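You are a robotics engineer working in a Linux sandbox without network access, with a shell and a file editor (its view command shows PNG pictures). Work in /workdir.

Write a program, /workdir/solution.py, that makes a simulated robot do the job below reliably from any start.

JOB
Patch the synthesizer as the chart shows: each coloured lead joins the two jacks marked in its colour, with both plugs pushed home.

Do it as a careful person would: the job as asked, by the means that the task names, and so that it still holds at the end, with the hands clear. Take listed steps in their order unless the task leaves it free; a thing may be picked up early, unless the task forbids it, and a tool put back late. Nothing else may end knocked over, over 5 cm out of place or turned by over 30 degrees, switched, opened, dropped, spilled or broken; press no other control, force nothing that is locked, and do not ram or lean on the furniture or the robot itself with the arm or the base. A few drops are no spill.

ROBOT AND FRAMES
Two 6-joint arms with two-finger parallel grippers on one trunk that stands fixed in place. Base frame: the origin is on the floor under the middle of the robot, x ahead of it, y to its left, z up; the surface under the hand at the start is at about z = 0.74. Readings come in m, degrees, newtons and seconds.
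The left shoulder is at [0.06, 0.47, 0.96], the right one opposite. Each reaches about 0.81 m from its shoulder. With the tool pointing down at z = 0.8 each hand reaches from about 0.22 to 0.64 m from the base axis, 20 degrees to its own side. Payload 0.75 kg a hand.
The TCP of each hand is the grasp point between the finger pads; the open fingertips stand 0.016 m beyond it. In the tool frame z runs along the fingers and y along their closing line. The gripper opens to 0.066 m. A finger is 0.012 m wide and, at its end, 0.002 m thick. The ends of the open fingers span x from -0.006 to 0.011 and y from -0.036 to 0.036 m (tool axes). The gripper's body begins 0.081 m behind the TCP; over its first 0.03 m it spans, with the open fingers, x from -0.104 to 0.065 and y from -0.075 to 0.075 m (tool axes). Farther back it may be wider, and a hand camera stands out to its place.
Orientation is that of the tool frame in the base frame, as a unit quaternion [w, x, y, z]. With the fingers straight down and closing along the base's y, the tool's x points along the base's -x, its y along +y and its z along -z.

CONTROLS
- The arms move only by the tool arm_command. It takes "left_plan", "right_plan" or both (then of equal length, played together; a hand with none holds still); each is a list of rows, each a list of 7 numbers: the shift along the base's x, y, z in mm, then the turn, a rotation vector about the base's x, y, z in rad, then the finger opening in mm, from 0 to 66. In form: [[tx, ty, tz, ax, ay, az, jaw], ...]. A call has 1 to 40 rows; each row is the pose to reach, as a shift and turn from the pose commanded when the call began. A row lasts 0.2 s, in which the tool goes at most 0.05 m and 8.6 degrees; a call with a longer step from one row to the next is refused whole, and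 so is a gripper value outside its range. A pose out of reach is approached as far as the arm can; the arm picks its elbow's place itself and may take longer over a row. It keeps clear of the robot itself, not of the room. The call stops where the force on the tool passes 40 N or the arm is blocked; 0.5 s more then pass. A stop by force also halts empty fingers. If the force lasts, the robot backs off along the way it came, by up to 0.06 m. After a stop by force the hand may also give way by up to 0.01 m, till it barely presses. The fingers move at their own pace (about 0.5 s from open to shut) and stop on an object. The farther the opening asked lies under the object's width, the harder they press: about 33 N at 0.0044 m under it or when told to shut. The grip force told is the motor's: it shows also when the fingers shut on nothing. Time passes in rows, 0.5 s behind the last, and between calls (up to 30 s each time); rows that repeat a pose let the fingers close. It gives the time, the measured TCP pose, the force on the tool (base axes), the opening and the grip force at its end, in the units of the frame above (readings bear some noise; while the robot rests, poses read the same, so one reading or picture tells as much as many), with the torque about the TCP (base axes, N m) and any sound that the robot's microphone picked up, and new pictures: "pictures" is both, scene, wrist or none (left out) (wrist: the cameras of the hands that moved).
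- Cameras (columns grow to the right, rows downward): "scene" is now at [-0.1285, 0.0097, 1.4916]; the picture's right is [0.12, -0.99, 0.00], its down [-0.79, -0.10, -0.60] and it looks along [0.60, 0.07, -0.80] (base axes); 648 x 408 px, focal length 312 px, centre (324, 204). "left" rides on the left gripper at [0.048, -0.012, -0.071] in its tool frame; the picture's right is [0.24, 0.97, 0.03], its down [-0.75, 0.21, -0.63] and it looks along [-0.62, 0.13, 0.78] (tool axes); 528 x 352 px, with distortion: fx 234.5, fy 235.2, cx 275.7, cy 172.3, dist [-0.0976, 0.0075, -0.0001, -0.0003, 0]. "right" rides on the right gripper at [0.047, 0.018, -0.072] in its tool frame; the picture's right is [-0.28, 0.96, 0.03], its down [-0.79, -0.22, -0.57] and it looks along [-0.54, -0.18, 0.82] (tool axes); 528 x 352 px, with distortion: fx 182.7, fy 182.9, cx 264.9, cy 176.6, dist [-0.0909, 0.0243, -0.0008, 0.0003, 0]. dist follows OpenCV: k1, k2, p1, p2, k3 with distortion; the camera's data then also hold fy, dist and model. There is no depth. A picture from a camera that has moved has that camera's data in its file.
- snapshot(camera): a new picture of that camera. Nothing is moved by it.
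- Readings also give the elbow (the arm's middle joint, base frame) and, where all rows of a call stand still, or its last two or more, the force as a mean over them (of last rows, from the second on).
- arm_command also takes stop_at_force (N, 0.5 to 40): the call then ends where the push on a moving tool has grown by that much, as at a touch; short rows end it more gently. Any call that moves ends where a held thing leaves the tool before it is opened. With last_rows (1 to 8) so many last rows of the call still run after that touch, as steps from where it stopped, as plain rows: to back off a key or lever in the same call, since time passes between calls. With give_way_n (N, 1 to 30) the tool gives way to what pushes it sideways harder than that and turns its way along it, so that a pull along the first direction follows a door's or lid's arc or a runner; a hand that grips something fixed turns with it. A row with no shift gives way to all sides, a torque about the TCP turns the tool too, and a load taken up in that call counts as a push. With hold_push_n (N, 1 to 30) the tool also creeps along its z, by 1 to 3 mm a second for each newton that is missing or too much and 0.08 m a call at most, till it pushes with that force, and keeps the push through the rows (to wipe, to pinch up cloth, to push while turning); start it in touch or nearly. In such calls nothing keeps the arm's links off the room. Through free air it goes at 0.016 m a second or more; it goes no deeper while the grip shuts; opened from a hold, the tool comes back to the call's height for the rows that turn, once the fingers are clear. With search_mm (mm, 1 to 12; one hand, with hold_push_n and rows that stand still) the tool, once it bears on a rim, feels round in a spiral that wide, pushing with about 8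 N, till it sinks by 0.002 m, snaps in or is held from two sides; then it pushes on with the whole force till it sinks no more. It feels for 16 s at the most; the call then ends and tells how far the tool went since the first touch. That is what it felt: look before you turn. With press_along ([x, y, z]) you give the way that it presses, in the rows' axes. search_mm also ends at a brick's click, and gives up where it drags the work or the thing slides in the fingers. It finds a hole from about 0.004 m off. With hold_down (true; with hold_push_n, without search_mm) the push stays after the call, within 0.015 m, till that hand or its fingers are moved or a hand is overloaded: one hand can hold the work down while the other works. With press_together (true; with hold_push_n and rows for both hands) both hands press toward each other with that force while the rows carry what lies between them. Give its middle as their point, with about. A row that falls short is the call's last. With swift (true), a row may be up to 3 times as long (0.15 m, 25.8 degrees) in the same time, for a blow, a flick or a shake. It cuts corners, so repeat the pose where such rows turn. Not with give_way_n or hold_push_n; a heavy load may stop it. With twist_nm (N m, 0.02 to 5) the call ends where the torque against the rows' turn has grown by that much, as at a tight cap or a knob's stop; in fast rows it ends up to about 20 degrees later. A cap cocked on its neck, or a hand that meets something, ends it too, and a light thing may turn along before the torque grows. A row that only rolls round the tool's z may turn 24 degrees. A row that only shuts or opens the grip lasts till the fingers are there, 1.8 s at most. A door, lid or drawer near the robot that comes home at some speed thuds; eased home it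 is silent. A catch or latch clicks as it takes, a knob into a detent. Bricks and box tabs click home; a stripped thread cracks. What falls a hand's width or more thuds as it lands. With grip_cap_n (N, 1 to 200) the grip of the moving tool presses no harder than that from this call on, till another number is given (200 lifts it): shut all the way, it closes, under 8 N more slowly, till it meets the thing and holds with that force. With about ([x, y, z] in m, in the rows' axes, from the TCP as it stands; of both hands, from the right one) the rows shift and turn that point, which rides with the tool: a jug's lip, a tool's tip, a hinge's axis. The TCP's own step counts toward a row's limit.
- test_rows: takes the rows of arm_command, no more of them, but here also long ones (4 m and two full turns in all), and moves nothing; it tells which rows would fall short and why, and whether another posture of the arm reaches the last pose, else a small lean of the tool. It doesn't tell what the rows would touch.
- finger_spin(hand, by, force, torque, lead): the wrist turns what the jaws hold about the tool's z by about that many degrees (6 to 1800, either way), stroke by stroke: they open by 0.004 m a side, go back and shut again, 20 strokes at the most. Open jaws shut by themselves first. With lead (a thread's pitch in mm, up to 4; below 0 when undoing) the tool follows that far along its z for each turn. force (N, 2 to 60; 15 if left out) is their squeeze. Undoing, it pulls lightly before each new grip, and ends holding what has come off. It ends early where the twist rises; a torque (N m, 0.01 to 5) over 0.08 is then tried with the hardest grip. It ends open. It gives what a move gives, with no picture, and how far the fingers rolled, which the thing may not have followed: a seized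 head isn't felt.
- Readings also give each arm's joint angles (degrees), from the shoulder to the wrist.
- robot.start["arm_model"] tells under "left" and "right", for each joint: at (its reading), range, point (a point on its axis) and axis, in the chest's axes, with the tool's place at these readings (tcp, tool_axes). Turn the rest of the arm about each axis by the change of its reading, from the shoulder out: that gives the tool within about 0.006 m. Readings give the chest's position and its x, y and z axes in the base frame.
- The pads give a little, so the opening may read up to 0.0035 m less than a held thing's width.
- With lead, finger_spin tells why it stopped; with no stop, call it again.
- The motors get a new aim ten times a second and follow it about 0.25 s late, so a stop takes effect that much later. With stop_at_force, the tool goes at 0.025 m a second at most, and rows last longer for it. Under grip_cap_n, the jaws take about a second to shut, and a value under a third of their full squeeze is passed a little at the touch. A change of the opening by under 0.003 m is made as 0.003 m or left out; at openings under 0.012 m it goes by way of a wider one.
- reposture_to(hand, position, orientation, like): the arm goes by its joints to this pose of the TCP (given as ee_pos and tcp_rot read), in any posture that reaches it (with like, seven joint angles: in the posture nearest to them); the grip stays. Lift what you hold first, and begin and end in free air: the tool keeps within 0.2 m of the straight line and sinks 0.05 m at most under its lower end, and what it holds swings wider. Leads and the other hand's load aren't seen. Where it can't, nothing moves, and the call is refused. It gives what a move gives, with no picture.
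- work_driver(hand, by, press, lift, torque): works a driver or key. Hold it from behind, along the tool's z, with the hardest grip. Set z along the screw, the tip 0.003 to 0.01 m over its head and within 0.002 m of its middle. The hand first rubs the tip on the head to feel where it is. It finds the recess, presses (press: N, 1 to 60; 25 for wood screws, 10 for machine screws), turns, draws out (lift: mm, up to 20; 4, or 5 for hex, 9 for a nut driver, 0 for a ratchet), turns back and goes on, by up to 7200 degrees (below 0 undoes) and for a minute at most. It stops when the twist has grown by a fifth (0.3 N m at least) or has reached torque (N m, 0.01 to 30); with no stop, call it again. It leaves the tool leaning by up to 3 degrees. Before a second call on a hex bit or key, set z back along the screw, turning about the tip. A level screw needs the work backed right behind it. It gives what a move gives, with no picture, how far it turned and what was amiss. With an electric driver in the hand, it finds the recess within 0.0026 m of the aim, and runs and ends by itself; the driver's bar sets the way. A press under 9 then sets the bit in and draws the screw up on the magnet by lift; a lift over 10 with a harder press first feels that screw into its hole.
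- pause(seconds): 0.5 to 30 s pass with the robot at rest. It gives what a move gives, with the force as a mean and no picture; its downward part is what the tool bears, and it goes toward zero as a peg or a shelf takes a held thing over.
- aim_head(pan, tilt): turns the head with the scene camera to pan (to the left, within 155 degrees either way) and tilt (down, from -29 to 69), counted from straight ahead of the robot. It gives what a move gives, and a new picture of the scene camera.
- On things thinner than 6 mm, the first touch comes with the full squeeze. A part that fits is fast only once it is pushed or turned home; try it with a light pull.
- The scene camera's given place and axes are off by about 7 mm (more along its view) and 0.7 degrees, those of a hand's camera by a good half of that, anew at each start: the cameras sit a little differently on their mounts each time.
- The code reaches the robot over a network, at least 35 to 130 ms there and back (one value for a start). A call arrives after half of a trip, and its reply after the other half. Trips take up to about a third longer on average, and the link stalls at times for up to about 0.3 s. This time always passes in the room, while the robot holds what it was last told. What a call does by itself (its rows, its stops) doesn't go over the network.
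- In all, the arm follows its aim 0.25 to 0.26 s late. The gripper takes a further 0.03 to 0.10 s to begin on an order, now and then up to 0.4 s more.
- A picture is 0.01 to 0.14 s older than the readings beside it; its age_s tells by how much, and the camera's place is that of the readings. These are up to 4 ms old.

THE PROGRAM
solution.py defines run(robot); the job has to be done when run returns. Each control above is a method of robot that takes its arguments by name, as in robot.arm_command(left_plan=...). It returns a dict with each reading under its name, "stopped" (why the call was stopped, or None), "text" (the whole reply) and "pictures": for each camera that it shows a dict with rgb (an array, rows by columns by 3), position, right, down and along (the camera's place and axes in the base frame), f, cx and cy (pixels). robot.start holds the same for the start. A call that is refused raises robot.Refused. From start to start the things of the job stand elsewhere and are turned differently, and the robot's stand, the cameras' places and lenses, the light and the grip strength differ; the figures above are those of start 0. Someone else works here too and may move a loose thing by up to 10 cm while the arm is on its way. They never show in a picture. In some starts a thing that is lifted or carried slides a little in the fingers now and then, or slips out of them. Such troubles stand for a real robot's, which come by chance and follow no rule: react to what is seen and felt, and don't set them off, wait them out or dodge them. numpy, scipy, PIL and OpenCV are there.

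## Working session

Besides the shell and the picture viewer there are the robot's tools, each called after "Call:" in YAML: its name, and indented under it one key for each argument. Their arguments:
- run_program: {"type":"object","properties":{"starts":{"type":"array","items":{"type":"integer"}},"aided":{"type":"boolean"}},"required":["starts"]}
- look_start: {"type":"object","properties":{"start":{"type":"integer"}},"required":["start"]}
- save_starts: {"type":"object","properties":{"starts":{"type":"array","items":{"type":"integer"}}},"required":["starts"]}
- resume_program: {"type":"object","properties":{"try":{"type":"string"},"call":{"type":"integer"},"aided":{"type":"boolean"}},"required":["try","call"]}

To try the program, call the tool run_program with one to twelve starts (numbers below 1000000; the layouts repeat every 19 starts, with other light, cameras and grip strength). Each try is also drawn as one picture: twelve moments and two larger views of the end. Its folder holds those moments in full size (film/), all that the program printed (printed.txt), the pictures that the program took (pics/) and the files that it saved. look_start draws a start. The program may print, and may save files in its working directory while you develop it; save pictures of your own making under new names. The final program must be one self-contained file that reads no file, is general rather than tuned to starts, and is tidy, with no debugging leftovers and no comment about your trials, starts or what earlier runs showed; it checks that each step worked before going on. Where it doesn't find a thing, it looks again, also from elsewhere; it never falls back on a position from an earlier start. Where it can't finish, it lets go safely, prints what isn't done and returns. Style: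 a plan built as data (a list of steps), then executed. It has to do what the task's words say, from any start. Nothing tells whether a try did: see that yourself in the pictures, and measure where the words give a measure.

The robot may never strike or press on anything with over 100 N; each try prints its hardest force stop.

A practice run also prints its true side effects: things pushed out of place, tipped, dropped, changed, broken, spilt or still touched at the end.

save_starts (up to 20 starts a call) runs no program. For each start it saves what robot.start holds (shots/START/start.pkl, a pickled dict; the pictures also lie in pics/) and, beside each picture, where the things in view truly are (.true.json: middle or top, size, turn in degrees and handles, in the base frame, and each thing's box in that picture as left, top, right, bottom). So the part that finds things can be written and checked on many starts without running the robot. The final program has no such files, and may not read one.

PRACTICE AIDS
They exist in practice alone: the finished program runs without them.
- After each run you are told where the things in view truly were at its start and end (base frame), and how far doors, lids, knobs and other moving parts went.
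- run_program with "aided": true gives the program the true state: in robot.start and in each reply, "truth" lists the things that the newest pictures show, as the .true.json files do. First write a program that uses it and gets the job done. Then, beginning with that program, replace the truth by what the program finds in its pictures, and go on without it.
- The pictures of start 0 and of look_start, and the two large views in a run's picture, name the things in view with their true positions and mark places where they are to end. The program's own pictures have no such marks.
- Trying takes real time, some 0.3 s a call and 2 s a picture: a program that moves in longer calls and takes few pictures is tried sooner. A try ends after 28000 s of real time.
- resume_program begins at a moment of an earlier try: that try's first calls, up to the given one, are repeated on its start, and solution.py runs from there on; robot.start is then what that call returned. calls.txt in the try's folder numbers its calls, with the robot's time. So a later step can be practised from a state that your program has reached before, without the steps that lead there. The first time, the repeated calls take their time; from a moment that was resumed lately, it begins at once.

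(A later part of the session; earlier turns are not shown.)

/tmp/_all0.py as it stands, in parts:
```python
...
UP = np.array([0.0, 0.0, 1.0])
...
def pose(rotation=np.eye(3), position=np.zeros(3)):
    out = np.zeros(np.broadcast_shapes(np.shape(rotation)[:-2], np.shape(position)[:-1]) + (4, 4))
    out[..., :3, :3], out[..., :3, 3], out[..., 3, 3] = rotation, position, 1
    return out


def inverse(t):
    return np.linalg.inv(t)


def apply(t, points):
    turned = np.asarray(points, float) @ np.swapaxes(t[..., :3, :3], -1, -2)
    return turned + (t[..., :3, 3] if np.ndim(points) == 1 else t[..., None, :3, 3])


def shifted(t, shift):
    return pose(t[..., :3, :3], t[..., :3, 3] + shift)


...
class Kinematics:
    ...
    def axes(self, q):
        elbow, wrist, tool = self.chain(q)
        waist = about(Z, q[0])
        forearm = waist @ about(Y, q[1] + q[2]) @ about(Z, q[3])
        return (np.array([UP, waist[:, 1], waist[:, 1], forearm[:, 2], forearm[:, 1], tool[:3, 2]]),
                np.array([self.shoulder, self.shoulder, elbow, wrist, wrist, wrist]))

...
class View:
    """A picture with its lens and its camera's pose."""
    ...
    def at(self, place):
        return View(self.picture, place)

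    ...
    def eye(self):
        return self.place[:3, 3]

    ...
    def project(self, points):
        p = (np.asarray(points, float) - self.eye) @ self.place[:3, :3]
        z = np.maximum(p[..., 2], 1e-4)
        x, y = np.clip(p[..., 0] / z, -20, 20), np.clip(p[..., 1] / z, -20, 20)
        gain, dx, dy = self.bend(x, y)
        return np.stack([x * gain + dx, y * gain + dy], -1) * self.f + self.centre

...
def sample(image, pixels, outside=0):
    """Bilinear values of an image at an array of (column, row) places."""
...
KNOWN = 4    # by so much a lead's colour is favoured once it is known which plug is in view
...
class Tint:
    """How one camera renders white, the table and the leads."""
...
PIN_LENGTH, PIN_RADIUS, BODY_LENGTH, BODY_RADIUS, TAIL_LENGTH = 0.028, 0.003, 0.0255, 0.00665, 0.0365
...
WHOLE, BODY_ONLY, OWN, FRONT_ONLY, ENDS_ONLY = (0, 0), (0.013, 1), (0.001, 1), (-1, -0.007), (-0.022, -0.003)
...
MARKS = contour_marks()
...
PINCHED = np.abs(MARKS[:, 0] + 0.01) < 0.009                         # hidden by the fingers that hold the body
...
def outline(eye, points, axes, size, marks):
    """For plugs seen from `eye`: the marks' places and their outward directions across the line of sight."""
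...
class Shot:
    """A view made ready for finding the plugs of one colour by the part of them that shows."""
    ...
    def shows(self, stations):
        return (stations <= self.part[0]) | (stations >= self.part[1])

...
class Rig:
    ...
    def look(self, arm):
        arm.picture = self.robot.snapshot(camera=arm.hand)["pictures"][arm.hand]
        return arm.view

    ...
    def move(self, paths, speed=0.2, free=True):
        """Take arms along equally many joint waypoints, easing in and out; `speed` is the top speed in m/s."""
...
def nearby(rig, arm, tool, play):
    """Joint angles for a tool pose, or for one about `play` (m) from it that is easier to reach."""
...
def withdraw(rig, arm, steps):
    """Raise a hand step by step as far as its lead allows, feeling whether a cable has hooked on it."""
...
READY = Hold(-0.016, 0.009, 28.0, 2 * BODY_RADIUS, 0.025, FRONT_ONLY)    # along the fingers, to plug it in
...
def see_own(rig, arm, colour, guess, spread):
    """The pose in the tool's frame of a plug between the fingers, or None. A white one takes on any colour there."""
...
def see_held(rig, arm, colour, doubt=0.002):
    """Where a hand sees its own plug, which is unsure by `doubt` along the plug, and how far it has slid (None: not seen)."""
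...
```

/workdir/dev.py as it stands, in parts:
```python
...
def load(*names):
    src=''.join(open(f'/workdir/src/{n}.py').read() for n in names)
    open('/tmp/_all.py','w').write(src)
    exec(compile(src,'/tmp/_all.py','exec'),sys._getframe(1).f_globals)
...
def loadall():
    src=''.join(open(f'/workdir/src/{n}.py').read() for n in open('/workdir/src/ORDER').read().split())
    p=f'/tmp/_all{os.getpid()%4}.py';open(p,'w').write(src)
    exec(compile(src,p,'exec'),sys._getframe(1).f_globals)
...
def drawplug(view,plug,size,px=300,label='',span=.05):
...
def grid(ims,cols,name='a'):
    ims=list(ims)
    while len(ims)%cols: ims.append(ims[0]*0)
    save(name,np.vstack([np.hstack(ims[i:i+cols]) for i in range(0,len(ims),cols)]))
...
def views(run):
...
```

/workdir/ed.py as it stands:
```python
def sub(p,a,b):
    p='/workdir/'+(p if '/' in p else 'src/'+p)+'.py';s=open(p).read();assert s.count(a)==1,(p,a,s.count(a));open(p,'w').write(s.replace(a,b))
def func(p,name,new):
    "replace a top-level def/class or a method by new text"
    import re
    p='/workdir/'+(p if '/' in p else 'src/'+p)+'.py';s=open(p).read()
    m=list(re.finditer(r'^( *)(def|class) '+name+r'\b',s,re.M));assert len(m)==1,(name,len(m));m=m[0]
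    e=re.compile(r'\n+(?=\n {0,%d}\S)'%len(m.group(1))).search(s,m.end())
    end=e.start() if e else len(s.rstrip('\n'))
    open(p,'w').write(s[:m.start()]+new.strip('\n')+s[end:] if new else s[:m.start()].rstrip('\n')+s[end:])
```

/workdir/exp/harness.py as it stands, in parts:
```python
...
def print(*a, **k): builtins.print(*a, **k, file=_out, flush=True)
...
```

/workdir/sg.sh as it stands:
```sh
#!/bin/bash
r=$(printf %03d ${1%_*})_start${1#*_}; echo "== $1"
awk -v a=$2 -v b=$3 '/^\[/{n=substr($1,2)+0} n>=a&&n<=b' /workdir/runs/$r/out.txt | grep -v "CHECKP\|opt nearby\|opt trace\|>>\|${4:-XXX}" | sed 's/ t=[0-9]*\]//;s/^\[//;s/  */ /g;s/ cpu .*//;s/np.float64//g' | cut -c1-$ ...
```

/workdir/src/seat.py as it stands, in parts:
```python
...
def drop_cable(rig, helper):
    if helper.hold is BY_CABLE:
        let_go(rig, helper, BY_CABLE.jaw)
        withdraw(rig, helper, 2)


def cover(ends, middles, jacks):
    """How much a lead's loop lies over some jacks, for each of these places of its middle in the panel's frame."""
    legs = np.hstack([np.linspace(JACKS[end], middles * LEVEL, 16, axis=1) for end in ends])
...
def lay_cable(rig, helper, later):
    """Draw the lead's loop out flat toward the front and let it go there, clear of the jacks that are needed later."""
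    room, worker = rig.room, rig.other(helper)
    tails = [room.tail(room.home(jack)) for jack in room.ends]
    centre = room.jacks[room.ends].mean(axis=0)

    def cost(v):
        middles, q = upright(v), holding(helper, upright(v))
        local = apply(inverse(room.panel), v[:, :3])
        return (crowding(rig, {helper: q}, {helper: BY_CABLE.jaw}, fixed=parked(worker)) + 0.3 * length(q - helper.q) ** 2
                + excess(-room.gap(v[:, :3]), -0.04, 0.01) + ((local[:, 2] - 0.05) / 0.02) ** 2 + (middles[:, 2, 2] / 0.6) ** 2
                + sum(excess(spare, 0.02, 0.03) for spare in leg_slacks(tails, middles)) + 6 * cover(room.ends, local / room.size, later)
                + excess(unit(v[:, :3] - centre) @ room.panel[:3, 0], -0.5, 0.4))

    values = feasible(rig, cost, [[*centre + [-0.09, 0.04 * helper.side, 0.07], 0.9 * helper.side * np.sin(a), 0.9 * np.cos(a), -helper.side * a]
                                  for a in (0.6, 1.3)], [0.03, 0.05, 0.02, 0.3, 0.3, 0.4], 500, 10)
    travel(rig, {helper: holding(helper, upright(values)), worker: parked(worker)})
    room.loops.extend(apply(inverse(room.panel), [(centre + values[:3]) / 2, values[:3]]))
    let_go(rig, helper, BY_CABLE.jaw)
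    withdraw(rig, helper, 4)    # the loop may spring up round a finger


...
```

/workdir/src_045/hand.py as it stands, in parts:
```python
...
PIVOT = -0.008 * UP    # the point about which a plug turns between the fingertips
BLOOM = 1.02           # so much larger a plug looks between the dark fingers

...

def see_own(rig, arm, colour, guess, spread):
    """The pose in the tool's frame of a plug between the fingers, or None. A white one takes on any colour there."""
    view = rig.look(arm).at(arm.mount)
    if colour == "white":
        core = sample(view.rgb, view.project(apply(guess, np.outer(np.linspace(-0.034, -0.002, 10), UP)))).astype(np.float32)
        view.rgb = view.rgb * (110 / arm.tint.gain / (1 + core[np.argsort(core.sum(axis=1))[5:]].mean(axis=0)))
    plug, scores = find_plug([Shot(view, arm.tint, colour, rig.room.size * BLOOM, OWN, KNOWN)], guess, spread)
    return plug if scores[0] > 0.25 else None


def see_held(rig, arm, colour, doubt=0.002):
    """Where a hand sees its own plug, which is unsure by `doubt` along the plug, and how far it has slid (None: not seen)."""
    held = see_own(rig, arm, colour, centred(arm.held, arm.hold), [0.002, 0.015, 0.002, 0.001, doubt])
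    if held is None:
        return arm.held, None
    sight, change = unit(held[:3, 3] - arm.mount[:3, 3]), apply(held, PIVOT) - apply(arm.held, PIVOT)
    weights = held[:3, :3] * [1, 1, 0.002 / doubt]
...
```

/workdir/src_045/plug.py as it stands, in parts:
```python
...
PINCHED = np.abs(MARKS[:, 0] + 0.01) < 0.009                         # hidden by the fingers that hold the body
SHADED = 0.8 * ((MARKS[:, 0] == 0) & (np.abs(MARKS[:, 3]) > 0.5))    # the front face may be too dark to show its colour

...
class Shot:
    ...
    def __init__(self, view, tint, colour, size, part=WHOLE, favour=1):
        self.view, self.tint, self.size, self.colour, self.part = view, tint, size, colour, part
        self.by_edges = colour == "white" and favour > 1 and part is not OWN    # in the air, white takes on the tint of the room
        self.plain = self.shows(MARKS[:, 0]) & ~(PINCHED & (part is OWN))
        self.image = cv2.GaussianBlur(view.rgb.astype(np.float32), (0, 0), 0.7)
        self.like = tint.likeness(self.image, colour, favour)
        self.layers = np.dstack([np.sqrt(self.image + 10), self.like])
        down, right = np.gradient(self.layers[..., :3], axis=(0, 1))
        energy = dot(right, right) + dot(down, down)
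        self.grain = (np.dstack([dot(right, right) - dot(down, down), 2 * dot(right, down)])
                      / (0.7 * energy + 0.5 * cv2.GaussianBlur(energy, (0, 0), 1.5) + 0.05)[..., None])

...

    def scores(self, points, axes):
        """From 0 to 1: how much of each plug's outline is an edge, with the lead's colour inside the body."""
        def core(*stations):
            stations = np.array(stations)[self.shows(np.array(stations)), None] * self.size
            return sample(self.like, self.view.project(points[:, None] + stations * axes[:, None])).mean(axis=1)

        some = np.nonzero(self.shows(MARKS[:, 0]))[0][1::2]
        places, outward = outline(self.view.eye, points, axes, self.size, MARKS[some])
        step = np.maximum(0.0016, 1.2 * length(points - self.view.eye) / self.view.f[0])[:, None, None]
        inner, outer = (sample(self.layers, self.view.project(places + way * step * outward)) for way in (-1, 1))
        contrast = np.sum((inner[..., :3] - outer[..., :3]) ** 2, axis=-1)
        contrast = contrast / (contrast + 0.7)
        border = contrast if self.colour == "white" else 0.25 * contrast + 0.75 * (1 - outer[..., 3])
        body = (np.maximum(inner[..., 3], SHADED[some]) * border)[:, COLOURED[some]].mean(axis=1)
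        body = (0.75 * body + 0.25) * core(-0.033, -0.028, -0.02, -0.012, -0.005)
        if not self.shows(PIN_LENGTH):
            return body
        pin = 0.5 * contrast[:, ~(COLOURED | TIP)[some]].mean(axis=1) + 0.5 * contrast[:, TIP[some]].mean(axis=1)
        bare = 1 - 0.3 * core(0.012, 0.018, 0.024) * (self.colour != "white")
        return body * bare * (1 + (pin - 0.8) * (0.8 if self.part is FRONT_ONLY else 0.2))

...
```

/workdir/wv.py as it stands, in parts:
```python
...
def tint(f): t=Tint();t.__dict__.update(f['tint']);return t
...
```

View /workdir/v/a.png

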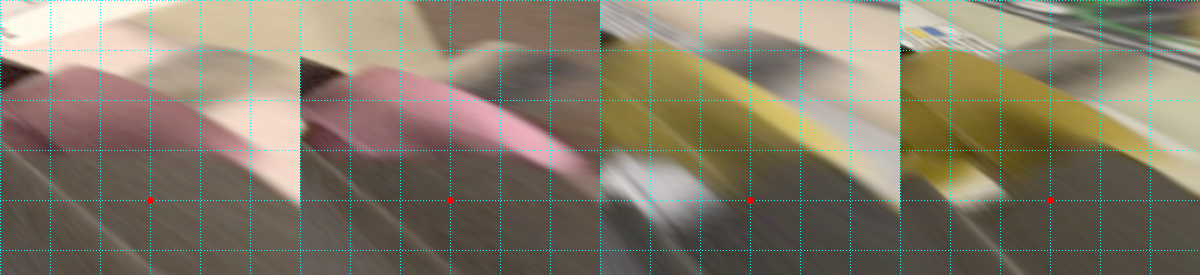

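```bash
cd /workdir && cat > own.py <<'E'
"chained own-view fits (see_slant then firm) on saved pictures"
from dev import *
loadall()
def cases():
    out=[]
    for d in sorted(glob.glob('runs/04[35]_start*')+glob.glob('runs/038_start*')):
        run=str(int(d[5:8]))+'_'+d.split('start')[1]
        try: shot,V,F,rig=views(run)
        except Exception: continue
        own=[(i,f) for i,f in enumerate(F) if f['who']=='see_own']
        for (i,a),(j,b) in zip(own,own[1:]):
            if F[i-1]['who']=='see_slant' and F[j-1]['who']!='see_slant' and a['spread'][4]<.003 and b['spread'][1]==.015 and V[a['n'][0]]['cam']==V[b['n'][0]]['cam']:
                arm=rig.arms[V[a['n'][0]]['cam']=='right']
                if abs(arm.mount[1,3])>.0185 or a['colour']=='white' or i%4==0:
                    out.append(dict(run=run,n=(a['n'][0],b['n'][0]),pics=[V[x['n'][0]]['picture'] for x in (a,b)],guess=a['guess'],colour=a['colour'],mount=arm.mount,tint=arm.tint.__dict__,size=rig.room.size))
    pickle.dump(out,open('/tmp/own.pkl','wb'))
if not os.path.exists('/tmp/own.pkl'): cases()
from types import SimpleNamespace as NS
R=[];fp=find_plug;last=[None]
def find_plug(*a): last[0]=fp(*a);return last[0]
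ims=[]
for c in pickle.load(open('/tmp/own.pkl','rb')):
    if os.environ.get('ONLY') and os.environ['ONLY'] not in (c['colour'],c['run']): continue
    t=Tint();t.__dict__=c['tint'];arm=NS(mount=c['mount'],tint=t,held=c['guess'],hold=READY);o=[]
    for p,n in zip(c['pics'],c['n']):
        v=View({**p,'rgb':cv2.imdecode(p['rgb'],1)},c['mount'])
        arm.held,slid=see_held(NS(look=lambda a:v.at(v.place),room=NS(size=c['size'])),arm,c['colour'])
        o+=[np.nan if slid is None else slid*1e3,last[0][1][0]]
        if not o[-2]<(2.2 if len(o)==2 else .9): ims.append(drawplug(v,last[0][0],c['size'],200,'%s:%d %.1f %.2f'%(c['run'],n,*o[-2:])))
    R.append([abs(c['mount'][1,3])*1e3,c['colour']=='white']+o)
R=np.array(R)
for w in (0,1):
    for lo,hi in ((0,18.5),(18.5,23),(23,30)):
        r=R[(R[:,1]==w)&(R[:,0]>lo)&(R[:,0]<=hi)]
        if len(r): print('white' if w else 'col  ',lo,hi,len(r),'first: med %.2f >2.2: %d | second: med %.2f >0.9: %d | unseen %d score %.2f'%(np.nanmedian(r[:,2]),(r[:,2]>2.2).sum(),np.nanmedian(r[:,4]),(r[:,4]>.9).sum(),np.isnan(r).sum(),np.median(r[:,[3,5]])))
if ims: grid(ims[:24],6)
E
time python own.py
```

```text
col   0 18.5 117 first: med 0.36 >2.2: 0 | second: med 0.08 >0.9: 3 | unseen 0 score 0.93
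col   18.5 23 62 first: med 0.26 >2.2: 0 | second: med 0.09 >0.9: 1 | unseen 0 score 0.86
col   23 30 5 first: med 0.35 >2.2: 0 | second: med 0.45 >0.9: 2 | unseen 0 score 0.53
white 0 18.5 46 first: med 0.26 >2.2: 0 | second: med 0.11 >0.9: 1 | unseen 0 score 0.72
white 18.5 23 20 first: med 0.23 >2.2: 0 | second: med 0.13 >0.9: 0 | unseen 0 score 0.66
white 23 30 7 first: med 0.75 >2.2: 3 | second: med 1.39 >0.9: 4 | unseen 0 score 0.52
real	1m2.208s
user	1m0.507s
sys	0m1.119s
```

```bash
cd /workdir && python - <<'E'
from ed import *
sub('plug','''SHADED = 0.8 *''','''SPINE = np.array([-0.033, -0.028, -0.02, -0.012, -0.005])            # places on the axis of tail and body
SHADED = 0.8 *''')
sub('plug','''        self.plain = self.shows(MARKS[:, 0]) & ~(PINCHED & (part is OWN))
''','''        self.open, self.spine = self.shows(MARKS[:, 0]), SPINE[self.shows(SPINE)]
        self.plain = self.open & ~(PINCHED & (part is OWN))
''')
sub('plug','''    def scores(self, points, axes):
''','''    def leave_out(self, plug, hidden):
        """Do without the places on a plug of about this pose that a function tells to be hidden."""
        self.open &= ~hidden(outline(self.view.eye, plug[None, :3, 3], plug[None, :3, 2], self.size, MARKS)[0][0])
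        self.plain &= self.open
        self.spine = SPINE[~hidden(apply(plug, np.outer(SPINE * self.size, UP))) | (SPINE > -0.015)]

    def scores(self, points, axes):
''')
sub('plug','''        def core(*stations):
            stations = np.array(stations)[self.shows(np.array(stations)), None] * self.size
            return sample(self.like, self.view.project(points[:, None] + stations * axes[:, None])).mean(axis=1)

        some = np.nonzero(self.shows(MARKS[:, 0]))[0][1::2]
''','''        def core(stations):
            return sample(self.like, self.view.project(points[:, None] + self.size * stations[:, None] * axes[:, None])).mean(axis=1)

        some = np.nonzero(self.open)[0][1::2]
''')
sub('plug','core(-0.033, -0.028, -0.02, -0.012, -0.005)','core(self.spine)')
sub('plug','core(0.012, 0.018, 0.024)','core(np.array([0.012, 0.018, 0.024]))')
func('hand','see_own','''def see_own(rig, arm, colour, guess, spread):
    """The pose in the tool's frame of a plug between the fingers, or None. A white one takes on any colour there."""
    view, size = rig.look(arm).at(arm.mount), rig.room.size

    def behind_finger(places):
        passing = view.eye + (places - view.eye) * (FINGER_EDGE - view.eye[0]) / (places[:, :1] - view.eye[0])
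        return (places[:, 0] < FINGER_EDGE) & (passing[:, 1] * np.sign(view.eye[1]) > BODY_RADIUS * size - MARGIN)

    if colour == "white":
        core = sample(view.rgb, view.project(apply(guess, np.outer(np.linspace(-0.034, -0.002, 10), UP)))).astype(np.float32)
        view.rgb = view.rgb * (110 / arm.tint.gain / (1 + core[np.argsort(core.sum(axis=1))[5:]].mean(axis=0)))
    shot = Shot(view, arm.tint, colour, size * BLOOM, OWN, KNOWN)
    shot.leave_out(guess, behind_finger)
    plug, scores = find_plug([shot], guess, spread)
    return plug if scores[0] > 0.25 else None
''')
sub('hand','''BLOOM = 1.02 ''','''FINGER_EDGE = 0.010    # the tool's x at the edge of the fingers that faces the camera
BLOOM = 1.02 ''')
E
sed -i 's/^from types import/MARGIN=float(os.environ.get("M",0))\nfrom types import/' own.py
(M=0.0005 python own.py > /tmp/o1 &  M=-0.0005 python own.py > /tmp/o2; wait); cat /tmp/o1; echo; cat /tmp/o2
```

```text
col   0 18.5 117 first: med 0.38 >2.2: 0 | second: med 0.07 >0.9: 3 | unseen 0 score 0.96
col   18.5 23 62 first: med 0.34 >2.2: 0 | second: med 0.08 >0.9: 1 | unseen 0 score 0.96
col   23 30 5 first: med 0.35 >2.2: 0 | second: med 0.10 >0.9: 0 | unseen 0 score 0.77
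white 0 18.5 46 first: med 0.33 >2.2: 0 | second: med 0.10 >0.9: 1 | unseen 0 score 0.82
white 18.5 23 20 first: med 0.32 >2.2: 0 | second: med 0.09 >0.9: 0 | unseen 0 score 0.88
white 23 30 7 first: med 0.77 >2.2: 1 | second: med 0.14 >0.9: 1 | unseen 0 score 0.82

col   0 18.5 117 first: med 0.33 >2.2: 0 | second: med 0.07 >0.9: 4 | unseen 0 score 0.95
col   18.5 23 62 first: med 0.34 >2.2: 0 | second: med 0.09 >0.9: 1 | unseen 0 score 0.96
col   23 30 5 first: med 0.34 >2.2: 0 | second: med 0.10 >0.9: 0 | unseen 0 score 0.72
white 0 18.5 46 first: med 0.31 >2.2: 0 | second: med 0.11 >0.9: 1 | unseen 0 score 0.81
white 18.5 23 20 first: med 0.33 >2.2: 0 | second: med 0.08 >0.9: 0 | unseen 0 score 0.89
white 23 30 7 first: med 0.76 >2.2: 1 | second: med 0.12 >0.9: 1 | unseen 0 score 0.68
```

```bash
cd /workdir && sed -i 's/size - MARGIN)/size - 0.0004)/' src/hand.py && python own.py | tail -1
```

```text
white 23 30 7 first: med 0.77 >2.2: 1 | second: med 0.14 >0.9: 1 | unseen 0 score 0.82
```

View /workdir/v/a.png

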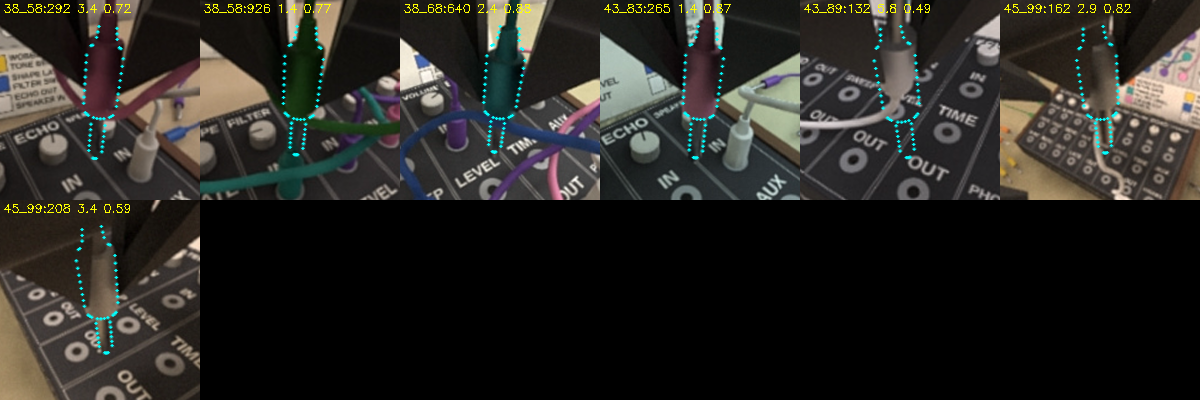

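```bash
cd /workdir && W=170 ./sg.sh 45_120 949 966 'opt '; W=170 ./sg.sh 45_127 746 762 'opt '; sed -n '/^def follow/,$p' src/room.py
```

```text
== 45_120
949 mv withdraw l 431 67 896 e -1.0 0.8 -2.6 F 0 -1 -4 o 23.2
949 LAY_CABLE right
950 mv follow r 402 -36 903 e 0.6 -1.1 1.4 F -9 -7 -0 o 1.9 l 446 67 973 e -1.5 -0.7 0.5 F 1 1 -5 o 23.2
951 mv follow r 402 -23 907 e 0.1 -1.0 1.2 F -9 -9 1 o 1.9 l 460 98 1025 e -0.7 -1.0 0.5 F 10 -8 1 o 23.2
952 mv follow r 414 -10 924 e -0.7 -0.6 0.1 F -10 -11 -1 o 1.9 l 471 182 1065 e -0.1 2.1 2.1 F 9 -5 2 o 23.2
953 mv follow r 351 -31 857 e 2.6 1.0 0.2 F 2 0 3 o 1.9 l 369 420 1124 e -1.1 -0.2 3.5 F 1 -1 -3 o 23.2
954 grip r 36.0 36.0 F -2 -5 2
955 mv withdraw r 351 -32 882 e 0.7 -0.3 0.2 F -1 -1 -5 o 36.0
956 mv withdraw r 353 -31 909 e 1.2 -0.4 -0.4 F -0 -1 -4 o 36.0
957 mv withdraw r 358 -31 937 e 2.7 -0.1 -0.6 F 8 10 -3 o 36.1
958 mv withdraw r 365 -32 959 e 5.7 -2.1 -5.9 F -7 -11 -6 o 36.1
959 PICK_UP green left
Trouble: a move was stopped: stopped in row 5 (right hand): the force on the tool passed its limit at 40 N (the readings are from after the stop); the commanded pose is n
960 RECOVER
962 mv withdraw r 412 -66 1000 e 6.6 -2.2 18.3 F -12 -13 -6 o 35.9
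963 mv withdraw r 432 -61 1032 e 5.6 -1.8 15.7 F 13 13 5 o 35.9
964 PICK_UP green left
965 mv follow l 371 419 1118 e 1.4 -0.9 -2.3 F 1 0 4 o 23.2 r 368 -419 1121 e -2.5 1.0 1.4 F 6 2 4 o 35.9
966 rings track_panel 13
== 45_127
746 mv withdraw l 453 119 900 e 1.6 0.2 0.3 F 1 -1 -5 o 22.8
746 LAY_CABLE right
747 mv follow r 421 11 909 e 1.3 -0.2 1.7 F -8 -8 0 o 2.2 l 490 196 924 e 1.9 0.7 0.0 F 9 -5 -2 o 22.8
748 mv follow r 419 22 915 e 0.4 -0.0 -0.3 F -8 -8 -0 o 2.2 l 511 264 960 e 0.4 -0.1 0.4 F 9 -4 -1 o 22.8
749 mv follow r 424 33 930 e 0.7 1.0 3.2 F -4 -5 1 o 2.2 l 519 325 1001 e -1.2 0.8 -0.0 F 9 -2 1 o 22.8
750 mv follow r 371 16 856 e 1.0 -1.3 -1.8 F -1 -6 2 o 2.2 l 369 420 1120 e -0.9 -0.4 0.3 F 6 0 5 o 22.8
751 grip r 36.0 36.2 F 3 3 2
752 mv withdraw r 368 15 882 e 0.1 -0.7 -1.6 F -0 2 -5 o 36.2
753 mv withdraw r 366 12 909 e -0.6 -0.8 -1.6 F 2 1 -4 o 36.2
754 mv withdraw r 365 9 934 e -0.1 -0.6 -2.5 F 1 2 -5 o 36.2
755 mv withdraw r 365 6 955 e 2.0 -1.4 -7.3 F 3 3 -8 o 36.7
756 PICK_UP green left
Trouble: a move was stopped: stopped in row 4 (right hand): the force on the tool passed its limit at 40 N (the readings are from after the stop); the commanded pose is n
757 RECOVER
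759 mv withdraw r 402 -26 993 e 8.6 -3.8 17.8 F -10 -11 -4 o 36.2
760 mv withdraw r 419 -21 1037 e 8.6 -1.8 18.1 F -11 -12 -6 o 36.2
761 PICK_UP green left
762 mv follow l 371 419 1119 e 1.2 -0.7 -1.3 F -6 0 -4 o 22.8 r 370 -417 1120 e -0.5 2.7 0.1 F 6 1 5 o 36.2
def follow(rig, paths, speed):
    """Move along paths. A hand that sets out from among the loops stops on its way, to feel whether one has hooked on it."""
    stops = set()
    for arm, path in paths.items():
        points, radii, _ = arm_balls(arm, np.vstack([arm.q, path]), arm.jaw, False)
        points, radii = points[:, radii > 0.019], radii[radii > 0.019]
        gaps = rig.room.loop_gap(points[0]) - radii
        gone = length(points[1:] - points[0])[:, gaps.argmin()] * (gaps.min() < 0.03)
        stops |= {np.argmax(gone > way) + 1 for way in (0.06, 0.12, 0.18) if gone.max() > way + 0.03} | {len(path)}
    for first, last in zip([0] + sorted(stops), sorted(stops)):
        rig.move({arm: path[first:last] for arm, path in paths.items()}, speed)
        rig.check_holds()
        for arm, path in paths.items():
            arm.stuck = length((arm.kin.forward(path[last - 1]) - arm.tool)[:3, 3]) > 0.016
            if arm.stuck:
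                raise Trouble("something holds the %s arm back" % arm.hand)


def travel(rig, goals, speed=0.2):
    """Take arms to joint angles {arm: angles} together, on a curve that keeps clear of things."""
    arms, share = list(goals), np.linspace(0, 1, 19)[1:, None]
    bows = np.hstack([3 * share * (1 - share) ** 2, 3 * share ** 2 * (1 - share)])

    def curves(values):
        bulges = values.reshape(-1, len(arms), 2, 6)
        return {arm: arm.q + share * (goals[arm] - arm.q) + bows @ bulges[:, i] for i, arm in enumerate(arms)}

    def along(values, wary=0.02):
        return crowding(rig, {arm: q.reshape(-1, 6) for arm, q in curves(values).items()}, wary=wary).reshape(len(values), -1)

    values = np.zeros(12 * len(arms))
    costs = along(values[None])[0]
    if np.any(costs > 1 + np.maximum(costs[0] * (1 - 4 * share[:, 0] ** 2), costs[-1] * (1 - 4 * (1 - share[:, 0]) ** 2))):
        for spread in (0.3, 0.6, 1.0):
            values = minimise(lambda v: along(v).mean(axis=1) + 0.075 / spread * dot(v, v), values, [spread] * len(values), 150, 7)[0]
            if along(values[None], 0.0).max() < 20 + max(crowding(rig, {arm: arm.q for arm in arms}), crowding(rig, goals)):
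                break
        else:
            raise Trouble("there is no clear way for the %s arm" % arms[0].hand)
    follow(rig, {arm: q[0] for arm, q in curves(values[None]).items()}, speed)


def feasible(rig, cost, centres, spread, count=600, rounds=8):
    """The values that cost least; after a failure, others that cost little more."""
    whim, phases = 0.4 * min(rig.retries, 3), DICE.uniform(0, 2 * np.pi, len(spread))
    values, least = minimise(lambda v: cost(v) + whim * np.cos(v / spread + phases).sum(axis=1), centres, spread, count, rounds)
    if least > UNBEARABLE:
        raise Trouble("no posture of the arms was found")
    return values


def nearby(rig, arm, tool, play):
    """Joint angles for a tool pose, or for one about `play` (m) from it that is easier to reach."""
    spread = np.repeat([12 * play, play], 3)

    def cost(v):
        q = arm.kin.solve(nudged(tool, v))
        return arm_crowding(rig.room, arm, q, arm.jaw) + 4 * length(v / spread) ** 2 + length(q - arm.q) ** 2

    return arm.kin.solve(nudged(tool, minimise(cost, np.zeros(6), spread, 200, 6)[0]))


def shed_cable(rig, arm):
    """Tip the side of a hand at which a cable pulls toward that pull, so that the cable slides off. Gives the way of the pull."""
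    tool = arm.tool
    force, moment = (np.array(rig.reply[arm.hand + name]) @ tool[:3, :3] for name in ("_force", "_moment"))
    outward, pull = unit(np.cross(UP, moment - np.cross(CROSSBAR, force))), unit(arm.force - 5 * UP)
    hook, wish = apply(tool, CROSSBAR + 0.06 * outward), unit(pull + 0.3 * DICE.normal(size=3))

    def postures(v):
        return arm.kin.solve(pose(turn(v[..., :3]), hook + v[..., 3:] + pull * 0.015) @ shifted(tool, -hook))

    def cost(v):
        return (crowding(rig, {arm: postures(v)}, wary=0.01) + arm.kin.strain(postures(v / 2)) + (length(v[:, 3:]) / 0.01) ** 2
                + 40 * (1 - turn(v[:, :3]) @ tool[:3, :3] @ outward @ wish) ** 2 + length(postures(v) - arm.q) ** 2)

    values = minimise(cost, np.zeros(6), [0.5, 0.5, 0.5, 0.01, 0.01, 0.01])[0]
    rig.move({arm: postures(np.outer([0, 0.25, 0.5, 0.75, 1], values))}, 0.08, free=False)
    return pull


def withdraw(rig, arm, steps):
    """Raise a hand step by step as far as its lead allows, feeling whether a cable has hooked on it."""
    way, free = unit(5 * UP - arm.force if arm.stuck else UP - arm.tool[:3, 2] * LEVEL * 0.6), 0
    for _ in range(steps + 8):
        goal = nearby(rig, arm, shifted(arm.tool, 0.028 * way), 0.003)
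        if (arm.hold or arm.stuck) and crowding(rig, {arm: goal}) > crowding(rig, {arm: arm.q}) + 3:
            return
        rig.move({arm: [goal]}, 0.08, free=False)
        free += 1
        if dot((arm.kin.forward(goal) - arm.tool)[:3, 3], way) > 0.008 and dot(arm.force, way) < -6:
            way, free, arm.stuck = -shed_cable(rig, arm), 0, True
        elif free == steps:
            return
    raise Trouble("a cable holds the %s hand back" % arm.hand)


def parked(arm):
    return arm.kin.solve(pose(leaning(-0.2 * arm.side, 0.35), [0.37, 0.42 * arm.side, 1.12]))
```

```bash
cd /workdir && python vw.py 2 1 45_120:955-959 45_127:752-756
```

```text
(no output)
```

View /workdir/v/a.png

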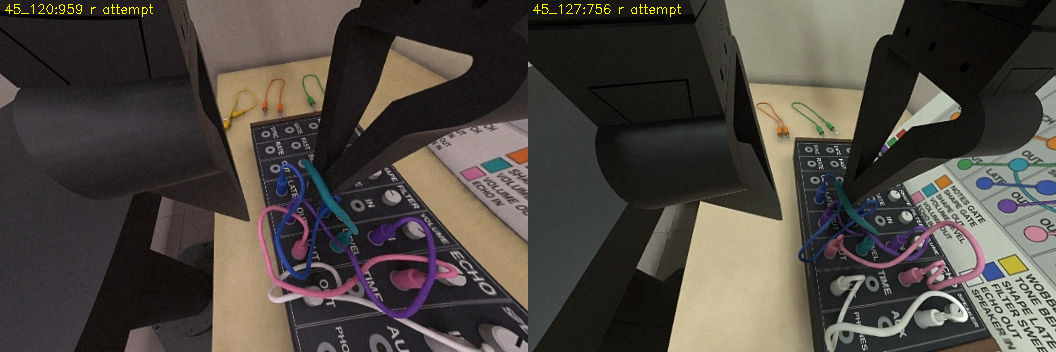

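```bash
cd /workdir && python - <<'E'
from ed import *
sub('seat','''    withdraw(rig, helper, 4)    # the loop may spring up round a finger
''','''    withdraw(rig, helper, 2)
    tool = shifted(helper.tool, UP * 0.04)    # a loop that springs up clings to a finger until it hangs straight between the two
    rig.move({helper: [nearby(rig, helper, tool @ pose(position=apply(inverse(tool), centre) * [0, 1, 0]), 0.003)]}, 0.08)
    withdraw(rig, helper, 2)
''')
E
W=120 ./sg.sh 45_127 118 186 'opt \|mv \|@\|rings' | awk '{k=$1; if (k==p && $2=="fit") {c++; if (c>1) next} else c=0; p=k; print}' | cut -c1-100; python vw.py 4 0.55 45_127:120-131,177-186 45_122:93 45_132:164-170
```

```text
== 45_127
118 fit see_own 0.59 d -2.7 -0.9 2.7 tilt -0.0 2.7
118 held see_slant 8.1 -0.6 26.0 lat 2.7 slid 0.1 0.59
118 slant held 8.1 -0.6 26.0 phi 23.1 0.34
118 CATCH_OTHER_END right white
120 fit see_plug 0.72 d -4.0 6.1 -15.7 tilt -3.8 -0.7
122 fit see_plug 0.75 0.14 d 2.8 1.1 2.7 tilt 2.0 -2.2
124 fit see_plug 0.59 0.72 0.14 d -0.1 0.0 -0.1 tilt 0.3 -0.1
126 fit see_plug 0.30 d -2.6 0.4 -1.1 tilt -0.7 -0.2
Trouble: the left hand does not see the white plug
126 RECOVER
126 CATCH_OTHER_END right white
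126 HANG_ANEW right
129 fit see_plug 0.22 d 4.0 11.6 -14.0 tilt 1.5 -0.9
129 fit see_plug 0.24 d 30.4 -15.6 -13.3 tilt -11.5 13.1
Trouble: the left hand does not see the white plug
129 RECOVER
129 CATCH_OTHER_END right white
129 HANG_ANEW right
132 fit see_plug 0.20 d 26.3 19.8 1.0 tilt 1.3 0.6
132 fit see_plug 0.30 d -32.6 11.4 19.6 tilt 3.2 -17.8
Trouble: the left hand does not see the white plug
132 RECOVER
132 CATCH_OTHER_END right white
132 HANG_ANEW right
135 fit see_plug 1.13 d -9.4 -16.0 -7.1 tilt -6.4 -2.9
137 fit see_plug 0.64 0.45 d -9.4 -3.8 0.9 tilt 0.9 0.5
139 fit see_plug 0.52 0.60 0.45 d 0.1 0.1 -0.1 tilt 0.9 0.4
141 fit see_plug 0.40 d 0.5 -0.2 0.1 tilt 0.2 0.1
143 fit see_plug 0.47 d -0.1 -0.1 -0.2 tilt 0.1 0.1
145 fit see_plug 0.56 d 3.3 -0.5 1.3 tilt 1.8 0.0
147 fit see_plug 0.59 d 3.4 -0.4 1.3 tilt 1.7 0.0
147 swing 1.1 1.7 -0.3 0.6
149 grip l 0 4.6 F -6 11 3
149 closed held -15.5 0.0 2.1 phi 69.6
149 PLUG_IN right white 22
153 fit see_own 0.48 d 0.2 -1.0 -0.6 tilt -0.0 1.7
153 held firm 7.9 -1.1 25.6 lat 1.7 slid 0.3 0.48
157 aim held 7.9 -1.1 25.6 phi 23.0 fix 0.2 0.5 -0.3 tip -1.1 0.5 7.0
170 grip r 23 21.6 F -3 -6 2
174 HAND_OVER left white
180 fit see_plug 0.33 d 8.6 6.3 1.8 tilt 31.9 -0.5
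180 fit see_plug 0.46 d -6.5 -2.2 -0.5 tilt 8.6 1.4
Trouble: the right hand does not see the white plug
180 RECOVER
180 HAND_OVER left white
183 fit see_plug 1.09 d -12.6 1.8 5.4 tilt 28.8 -3.7
Trouble: the white plug has turned in the left hand
183 RECOVER
183 HAND_OVER left white
186 fit see_plug 1.04 d -14.3 1.3 5.5 tilt 29.9 -0.2
Trouble: the white plug has turned in the left hand
186 RECOVER
186 HAND_OVER left white
```

View /workdir/v/a.png

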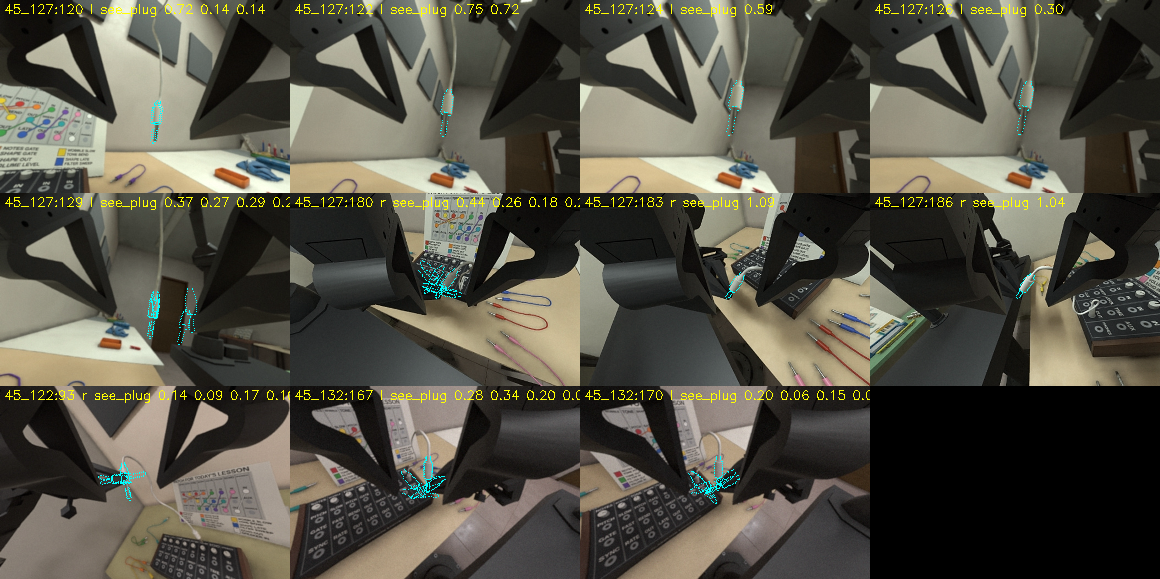

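```bash
cd /workdir && cat src/kin.py src/cam.py; sed -n '76,$p' src/panel.py
```

```text
"""Patch the synthesizer as its chart shows, with one hand that plugs in and one that hands it the plugs."""
from collections import Counter, namedtuple

import cv2
import numpy as np
from scipy.ndimage import maximum_filter
from scipy.optimize import linear_sum_assignment
from scipy.spatial.transform import Rotation

# ---------------------------------------------------------------------------------------------- geometry

UP = np.array([0.0, 0.0, 1.0])
LEVEL = np.array([1.0, 1.0, 0.0])
X, Y, Z = 0, 1, 2
DICE = np.random.default_rng(0)


class Trouble(Exception):
    """A step did not work."""


def attempt(action, *arguments):
    """Do an action, and tell whether it worked."""
    try:
        action(*arguments)
    except Trouble as trouble:
        print("Trouble:", trouble)
        return False
    return True


def length(v):
    return np.linalg.norm(v, axis=-1)


def unit(v):
    return np.asarray(v, float) / (length(v)[..., None] + 1e-12)


def dot(a, b):
    return np.sum(a * b, axis=-1)


def vector(x, y, z):
    return np.stack(np.broadcast_arrays(x, y, z), -1).astype(float)


def heading(angle):
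    return vector(np.cos(angle), np.sin(angle), 0)


def bearing(v):
    return np.arctan2(v[..., 1], v[..., 0])


def turn(spin):
    return Rotation.from_rotvec(spin).as_matrix()


def rotvec(matrix):
    return Rotation.from_matrix(matrix).as_rotvec()


def about(axis, angle):
    out, i, j = np.zeros(np.shape(angle) + (3, 3)), (axis + 1) % 3, (axis + 2) % 3
    out[..., axis, axis] = 1
    out[..., i, i] = out[..., j, j] = np.cos(angle)
    out[..., j, i], out[..., i, j] = np.sin(angle), -np.sin(angle)
    return out


def pose(rotation=np.eye(3), position=np.zeros(3)):
    out = np.zeros(np.broadcast_shapes(np.shape(rotation)[:-2], np.shape(position)[:-1]) + (4, 4))
    out[..., :3, :3], out[..., :3, 3], out[..., 3, 3] = rotation, position, 1
    return out


def inverse(t):
    return np.linalg.inv(t)


def apply(t, points):
    turned = np.asarray(points, float) @ np.swapaxes(t[..., :3, :3], -1, -2)
    return turned + (t[..., :3, 3] if np.ndim(points) == 1 else t[..., None, :3, 3])


def shifted(t, shift):
    return pose(t[..., :3, :3], t[..., :3, 3] + shift)


def nudged(t, change):
    """A pose turned about its own origin by change[:3] and shifted by change[3:6], in the base's axes."""
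    return pose(turn(change[..., :3]) @ t[:3, :3], t[:3, 3] + change[..., 3:6])


def frame(z, x):
    z = unit(z)
    x = unit(x - dot(x, z)[..., None] * z)
    return np.stack(np.broadcast_arrays(x, np.cross(z, x), z), -1)


def leaning(azimuth, tilt):
    """Tool axes with the fingers `tilt` off straight down toward `azimuth`, camera underneath."""
    return about(Z, azimuth) @ about(Y, np.pi - tilt)


def sheet(xs, ys, z=0.0):
    return vector(xs[:, None], ys[None, :], z)


def box_gap(points, low, high):
    """Distance from points to a box; negative inside it."""
    out = np.maximum(np.subtract(low, points), np.subtract(points, high))
    return length(np.maximum(out, 0)) + np.minimum(out.max(axis=-1), 0)


def excess(value, limit, scale):
    """A cost that is nothing up to `limit` and 1 at `scale` beyond it."""
    return (np.maximum(value - limit, 0) / scale) ** 2


def minimise(cost, centres, spread, count=600, rounds=8):
    """The values near one of the centres that cost least, and their cost; `cost` takes many rows at once."""
    centres, spread = np.atleast_2d(centres), np.asarray(spread, float)
    trials = np.vstack([centres, centres[np.arange(count) % len(centres)] + DICE.normal(size=(count, len(spread))) * spread])
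    for shrink in np.geomspace(0.6, 0.05, rounds):
        best = trials[np.argsort(cost(trials))[:10]]
        steps = DICE.normal(size=(150, len(spread))) * (DICE.random((150, len(spread))) < 0.6)
        trials = np.vstack([best, np.repeat(best, 15, axis=0) + steps * spread * shrink])
    costs = cost(trials)
    return trials[np.argmin(costs)], float(costs.min())


class Kinematics:
    """One arm as waist, shoulder, elbow and a z-y-z wrist; angles in radians, one set or many."""
    USED = [0, 1, 3, 4, 5, 6]

    def __init__(self, model, chest):
        point = apply(chest, np.array(model["point"])[self.USED])
        flip = np.sign(model["axis"][0][2])
        self.sign = np.array([flip, 1, 1, flip, 1, flip])
        self.range = np.sort(np.radians(model["range"])[self.USED] * self.sign[:, None])
        q = self.read(model["at"])
        self.shoulder = point[1]
        self.upper = (about(Z, q[0]) @ about(Y, q[1])).T @ (point[2] - point[1]) * [1, 0, 1]
        self.fore = length(point[4] - point[2])
        self.hand = length(apply(chest, model["tcp"]) - point[4])

    def read(self, degrees):
        return np.radians(degrees)[self.USED] * self.sign

    def chain(self, q):
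        r = about(Z, q[..., 0]) @ about(Y, q[..., 1])
        elbow = self.shoulder + r @ self.upper
        r = r @ about(Y, q[..., 2])
        wrist = elbow + r[..., 2] * self.fore
        r = r @ about(Z, q[..., 3]) @ about(Y, q[..., 4]) @ about(Z, q[..., 5])
        return elbow, wrist, pose(r, wrist + r[..., 2] * self.hand)

    def forward(self, q):
        return self.chain(q)[2]

    def solve(self, tool):
        """Joint angles, elbow up, for tool poses; beyond the arm's reach the elbow's angle leaves its range."""
        d = tool[..., :3, 3] - tool[..., :3, 2] * self.hand - self.shoulder
        a, b = length(self.upper), self.fore
        c = np.clip(length(d), abs(a - b) + 1e-3, a + b - 1e-6)
        crook = np.arctan2(self.upper[0], self.upper[2])
        lift = np.arctan2(length(d[..., :2]), d[..., 2]) - np.arccos((a * a + c * c - b * b) / (2 * a * c)) - crook
        elbow = np.pi - np.arccos((a * a + b * b - c * c) / (2 * a * b)) + crook - 3 * (length(d) - c)
        r = about(Y, -lift - elbow) @ about(Z, -bearing(d)) @ tool[..., :3, :3]
        return np.stack([bearing(d), lift, elbow, bearing(r[..., 2]), np.arccos(np.clip(r[..., 2, 2], -1, 1)),
                         np.arctan2(r[..., 2, 1], -r[..., 2, 0])], -1)

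    def leeway(self, q):
        """How far each joint is from its ends, a stretched elbow and a straight wrist; negative if too near."""
        low = np.maximum(self.range[:, 0] + 0.15, [-9, -9, 0.5, -9, 0.22, -9])
        return np.minimum(q - low, self.range[:, 1] - 0.15 - q)

    def strain(self, q):
        """The cost of joints near their ends, and of a wrist so wound up that it would wrap a cable round the fingers."""
        leeway, winding = self.leeway(q), np.abs(q[..., 3] + q[..., 5])
        return np.sum(excess(-leeway, -0.3, 0.25) + excess(-leeway, -0.08, 0.015), axis=-1) + excess(winding, 2.8, 0.2)

    def axes(self, q):
        elbow, wrist, tool = self.chain(q)
        waist = about(Z, q[0])
        forearm = waist @ about(Y, q[1] + q[2]) @ about(Z, q[3])
        return (np.array([UP, waist[:, 1], waist[:, 1], forearm[:, 2], forearm[:, 1], tool[:3, 2]]),
                np.array([self.shoulder, self.shoulder, elbow, wrist, wrist, wrist]))

    def torques(self, q, point, force):
        axes, pivots = self.axes(q)
        return dot(axes, np.cross(point - pivots, force))

    def weight(self, q):
        """Rough torques (N m) of the arm's own weight."""
        elbow, wrist, tool = self.chain(q)
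        out = np.zeros(6)
        for newtons, point, joints in ((7.8, 0.3 * self.shoulder + 0.7 * elbow, 2), (7.2, 0.37 * elbow + 0.63 * wrist, 3),
                                       (6.5, apply(tool, [-0.01, 0, -0.1]), 6)):
            out[:joints] += self.torques(q, point, -UP * newtons)[:joints]
        return out


class View:
    """A picture with its lens and its camera's pose."""

    def __init__(self, picture, place=None):
        self.picture, self.rgb = picture, picture["rgb"]
        self.f = np.array([picture["f"], picture.get("fy", picture["f"])], float)
        self.centre = np.array([picture["cx"], picture["cy"]], float) - 0.5
        self.dist = np.array(picture.get("dist", np.zeros(5)), float)
        self.told = pose(frame(picture["along"], np.array(picture["right"])), picture["position"])
        self.place = self.told if place is None else place

    def at(self, place):
        return View(self.picture, place)

    @property
    def eye(self):
        return self.place[:3, 3]

    def bend(self, x, y):
        k1, k2, p1, p2, k3 = self.dist
        r2 = np.minimum(x * x + y * y, 3.0)
        gain = 1 + r2 * (k1 + r2 * (k2 + r2 * k3))
        return gain, 2 * p1 * x * y + p2 * (r2 + 2 * x * x), p1 * (r2 + 2 * y * y) + 2 * p2 * x * y

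    def depth(self, points):
        return (np.asarray(points) - self.eye) @ self.place[:3, 2]

    def project(self, points):
        p = (np.asarray(points, float) - self.eye) @ self.place[:3, :3]
        z = np.maximum(p[..., 2], 1e-4)
        x, y = np.clip(p[..., 0] / z, -20, 20), np.clip(p[..., 1] / z, -20, 20)
        gain, dx, dy = self.bend(x, y)
        return np.stack([x * gain + dx, y * gain + dy], -1) * self.f + self.centre

    def rays(self, pixels):
        n = (np.asarray(pixels, float) - self.centre) / self.f
        x, y = n[..., 0], n[..., 1]
        for _ in range(12):
            gain, dx, dy = self.bend(x, y)
            x, y = (n[..., 0] - dx) / gain, (n[..., 1] - dy) / gain
        return unit(np.stack([x, y, np.ones_like(x)], -1)) @ self.place[:3, :3].T

    def on_plane(self, pixels, point, normal=UP):
        rays = self.rays(pixels)
        return self.eye + rays * (np.dot(point - self.eye, normal) / (rays @ normal))[..., None]

    def inside(self, pixels, margin=2):
        h, w = self.rgb.shape[:2]
        return np.all((pixels > margin) & (pixels < np.array([w, h]) - 1 - margin), axis=-1)


def sample(image, pixels, outside=0):
    """Bilinear values of an image at an array of (column, row) places."""
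    flat = np.asarray(pixels, np.float32).reshape(-1, 2)
    padded = np.concatenate([flat, np.zeros((-len(flat) % 256, 2), np.float32)]).reshape(-1, 256, 2)
    if not len(flat):
        return np.zeros(pixels.shape[:-1] + image.shape[2:], image.dtype)
    values = cv2.remap(image, padded, None, cv2.INTER_LINEAR, borderValue=(outside,) * 4)
    return values.reshape((-1,) + image.shape[2:])[:len(flat)].reshape(pixels.shape[:-1] + image.shape[2:])
    score = cv2.filter2D(top, -1, ring) / np.sqrt((np.maximum(spread, 0) + 20) * ring.size)
    peaks = (score >= cv2.dilate(score, np.ones((9, 9)))) & (score > least)
    i, j = np.nonzero(peaks[1:-1, 1:-1])
    i, j = i + 1, j + 1
    di, dj = vertex(score[i - 1, j], score[i, j], score[i + 1, j]), vertex(score[i, j - 1], score[i, j], score[i, j + 1])
    found = apply(panel, np.column_stack([xs[i] + di * step, ys[j] + dj * step, 0 * di]) * size)
    return view.project(found), score[i, j]


def fit_camera(view, points, pixels, doubt, noise=0.5):
    """The camera pose that shows the points at the pixels, held to the view's own pose by `doubt` (rad, m)."""
    weight = np.repeat(1.0 / np.asarray(doubt), 3)
    seen = view.rays(pixels) @ view.place[:3, :3]
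    change, gain = np.zeros(6), view.f[0] / noise
    for _ in range(5):
        place = nudged(view.place, change)
        rays, arms = seen @ place[:3, :3].T, points - place[:3, 3]
        length = np.linalg.norm(arms, axis=1)
        arms = arms / length[:, None]
        by_turn = np.cross(np.eye(3)[None], rays[:, None]).transpose(0, 2, 1)
        by_shift = (np.eye(3) - arms[:, :, None] * arms[:, None, :]) / length[:, None, None]
        slope = np.concatenate([by_turn, by_shift], axis=2).reshape(-1, 6) * gain
        firmness = slope.T @ slope + np.diag(weight ** 2)
        change = change - np.linalg.solve(firmness, slope.T @ (rays - arms).ravel() * gain + weight ** 2 * change)
    return view.at(nudged(view.place, change)), float(np.sum((change * weight) ** 2)), np.linalg.inv(firmness)


def pair_rings(view, jacks, pixels, limit):
    """Which jack each ring is: (jack numbers, ring numbers) of those less than `limit` apart on the panel."""
    gaps = np.linalg.norm(jacks[:, None] - view.on_plane(pixels, jacks[0])[None], axis=2)
    which = np.nonzero(gaps.min(axis=1) < limit)[0]
    return which, gaps.argmin(axis=1)[which]


def sight_panel(view, panel, size, doubt):
    """Set a view right by the jack rings it shows: (view, jack numbers, their pixels), or None."""
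    jacks = apply(panel, JACKS * size)
    distance = np.linalg.norm(jacks - view.eye, axis=1)
    reach = min(0.07, 3 * np.hypot(doubt[1], doubt[0] * distance.mean()))
    pixels, scores = ring_candidates(view, panel, size, reach, 0.55)
    if not len(pixels):
        return None
    spots = view.on_plane(pixels, jacks[0])
    best = None
    for seed in np.argsort(-scores + np.linalg.norm(spots - view.eye, axis=1))[:5]:
        for jack in np.nonzero(np.linalg.norm(jacks - spots[seed], axis=1) < reach)[0]:
            which, rings = np.array([jack]), np.array([seed])
            for radius, limit in ((0.07, 0.012), (0.13, 0.008), (0.5, 0.005), (0.5, 0.0025)):
                trial, strain, _ = fit_camera(view, jacks[which], pixels[rings], doubt, 1.0)
                which, rings = pair_rings(trial, jacks, pixels, limit)
                near = np.linalg.norm(jacks[which] - jacks[jack], axis=1) < radius
                which, rings = which[near], rings[near]
            merit = 8 * np.sum(scores[rings] - 0.4) - 0.5 * strain
            if len(which) and (best is None or merit > best[0]):
                best = merit, trial
    if best is None:
        return None
    trial = best[1]
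    pixels, _ = ring_candidates(trial, panel, size, 0.005, 0.68)
    if not len(pixels):
        return None
    which, rings = pair_rings(trial, jacks, pixels, 0.004)
    while len(which):
        trial = fit_camera(view, jacks[which], pixels[rings], doubt)[0]
        misses = np.linalg.norm(trial.project(jacks[which]) - pixels[rings], axis=1)
        if misses.max() < 1.0:
            return trial, which, pixels[rings]
        which, rings = np.delete(which, misses.argmax()), np.delete(rings, misses.argmax())
    return None
```

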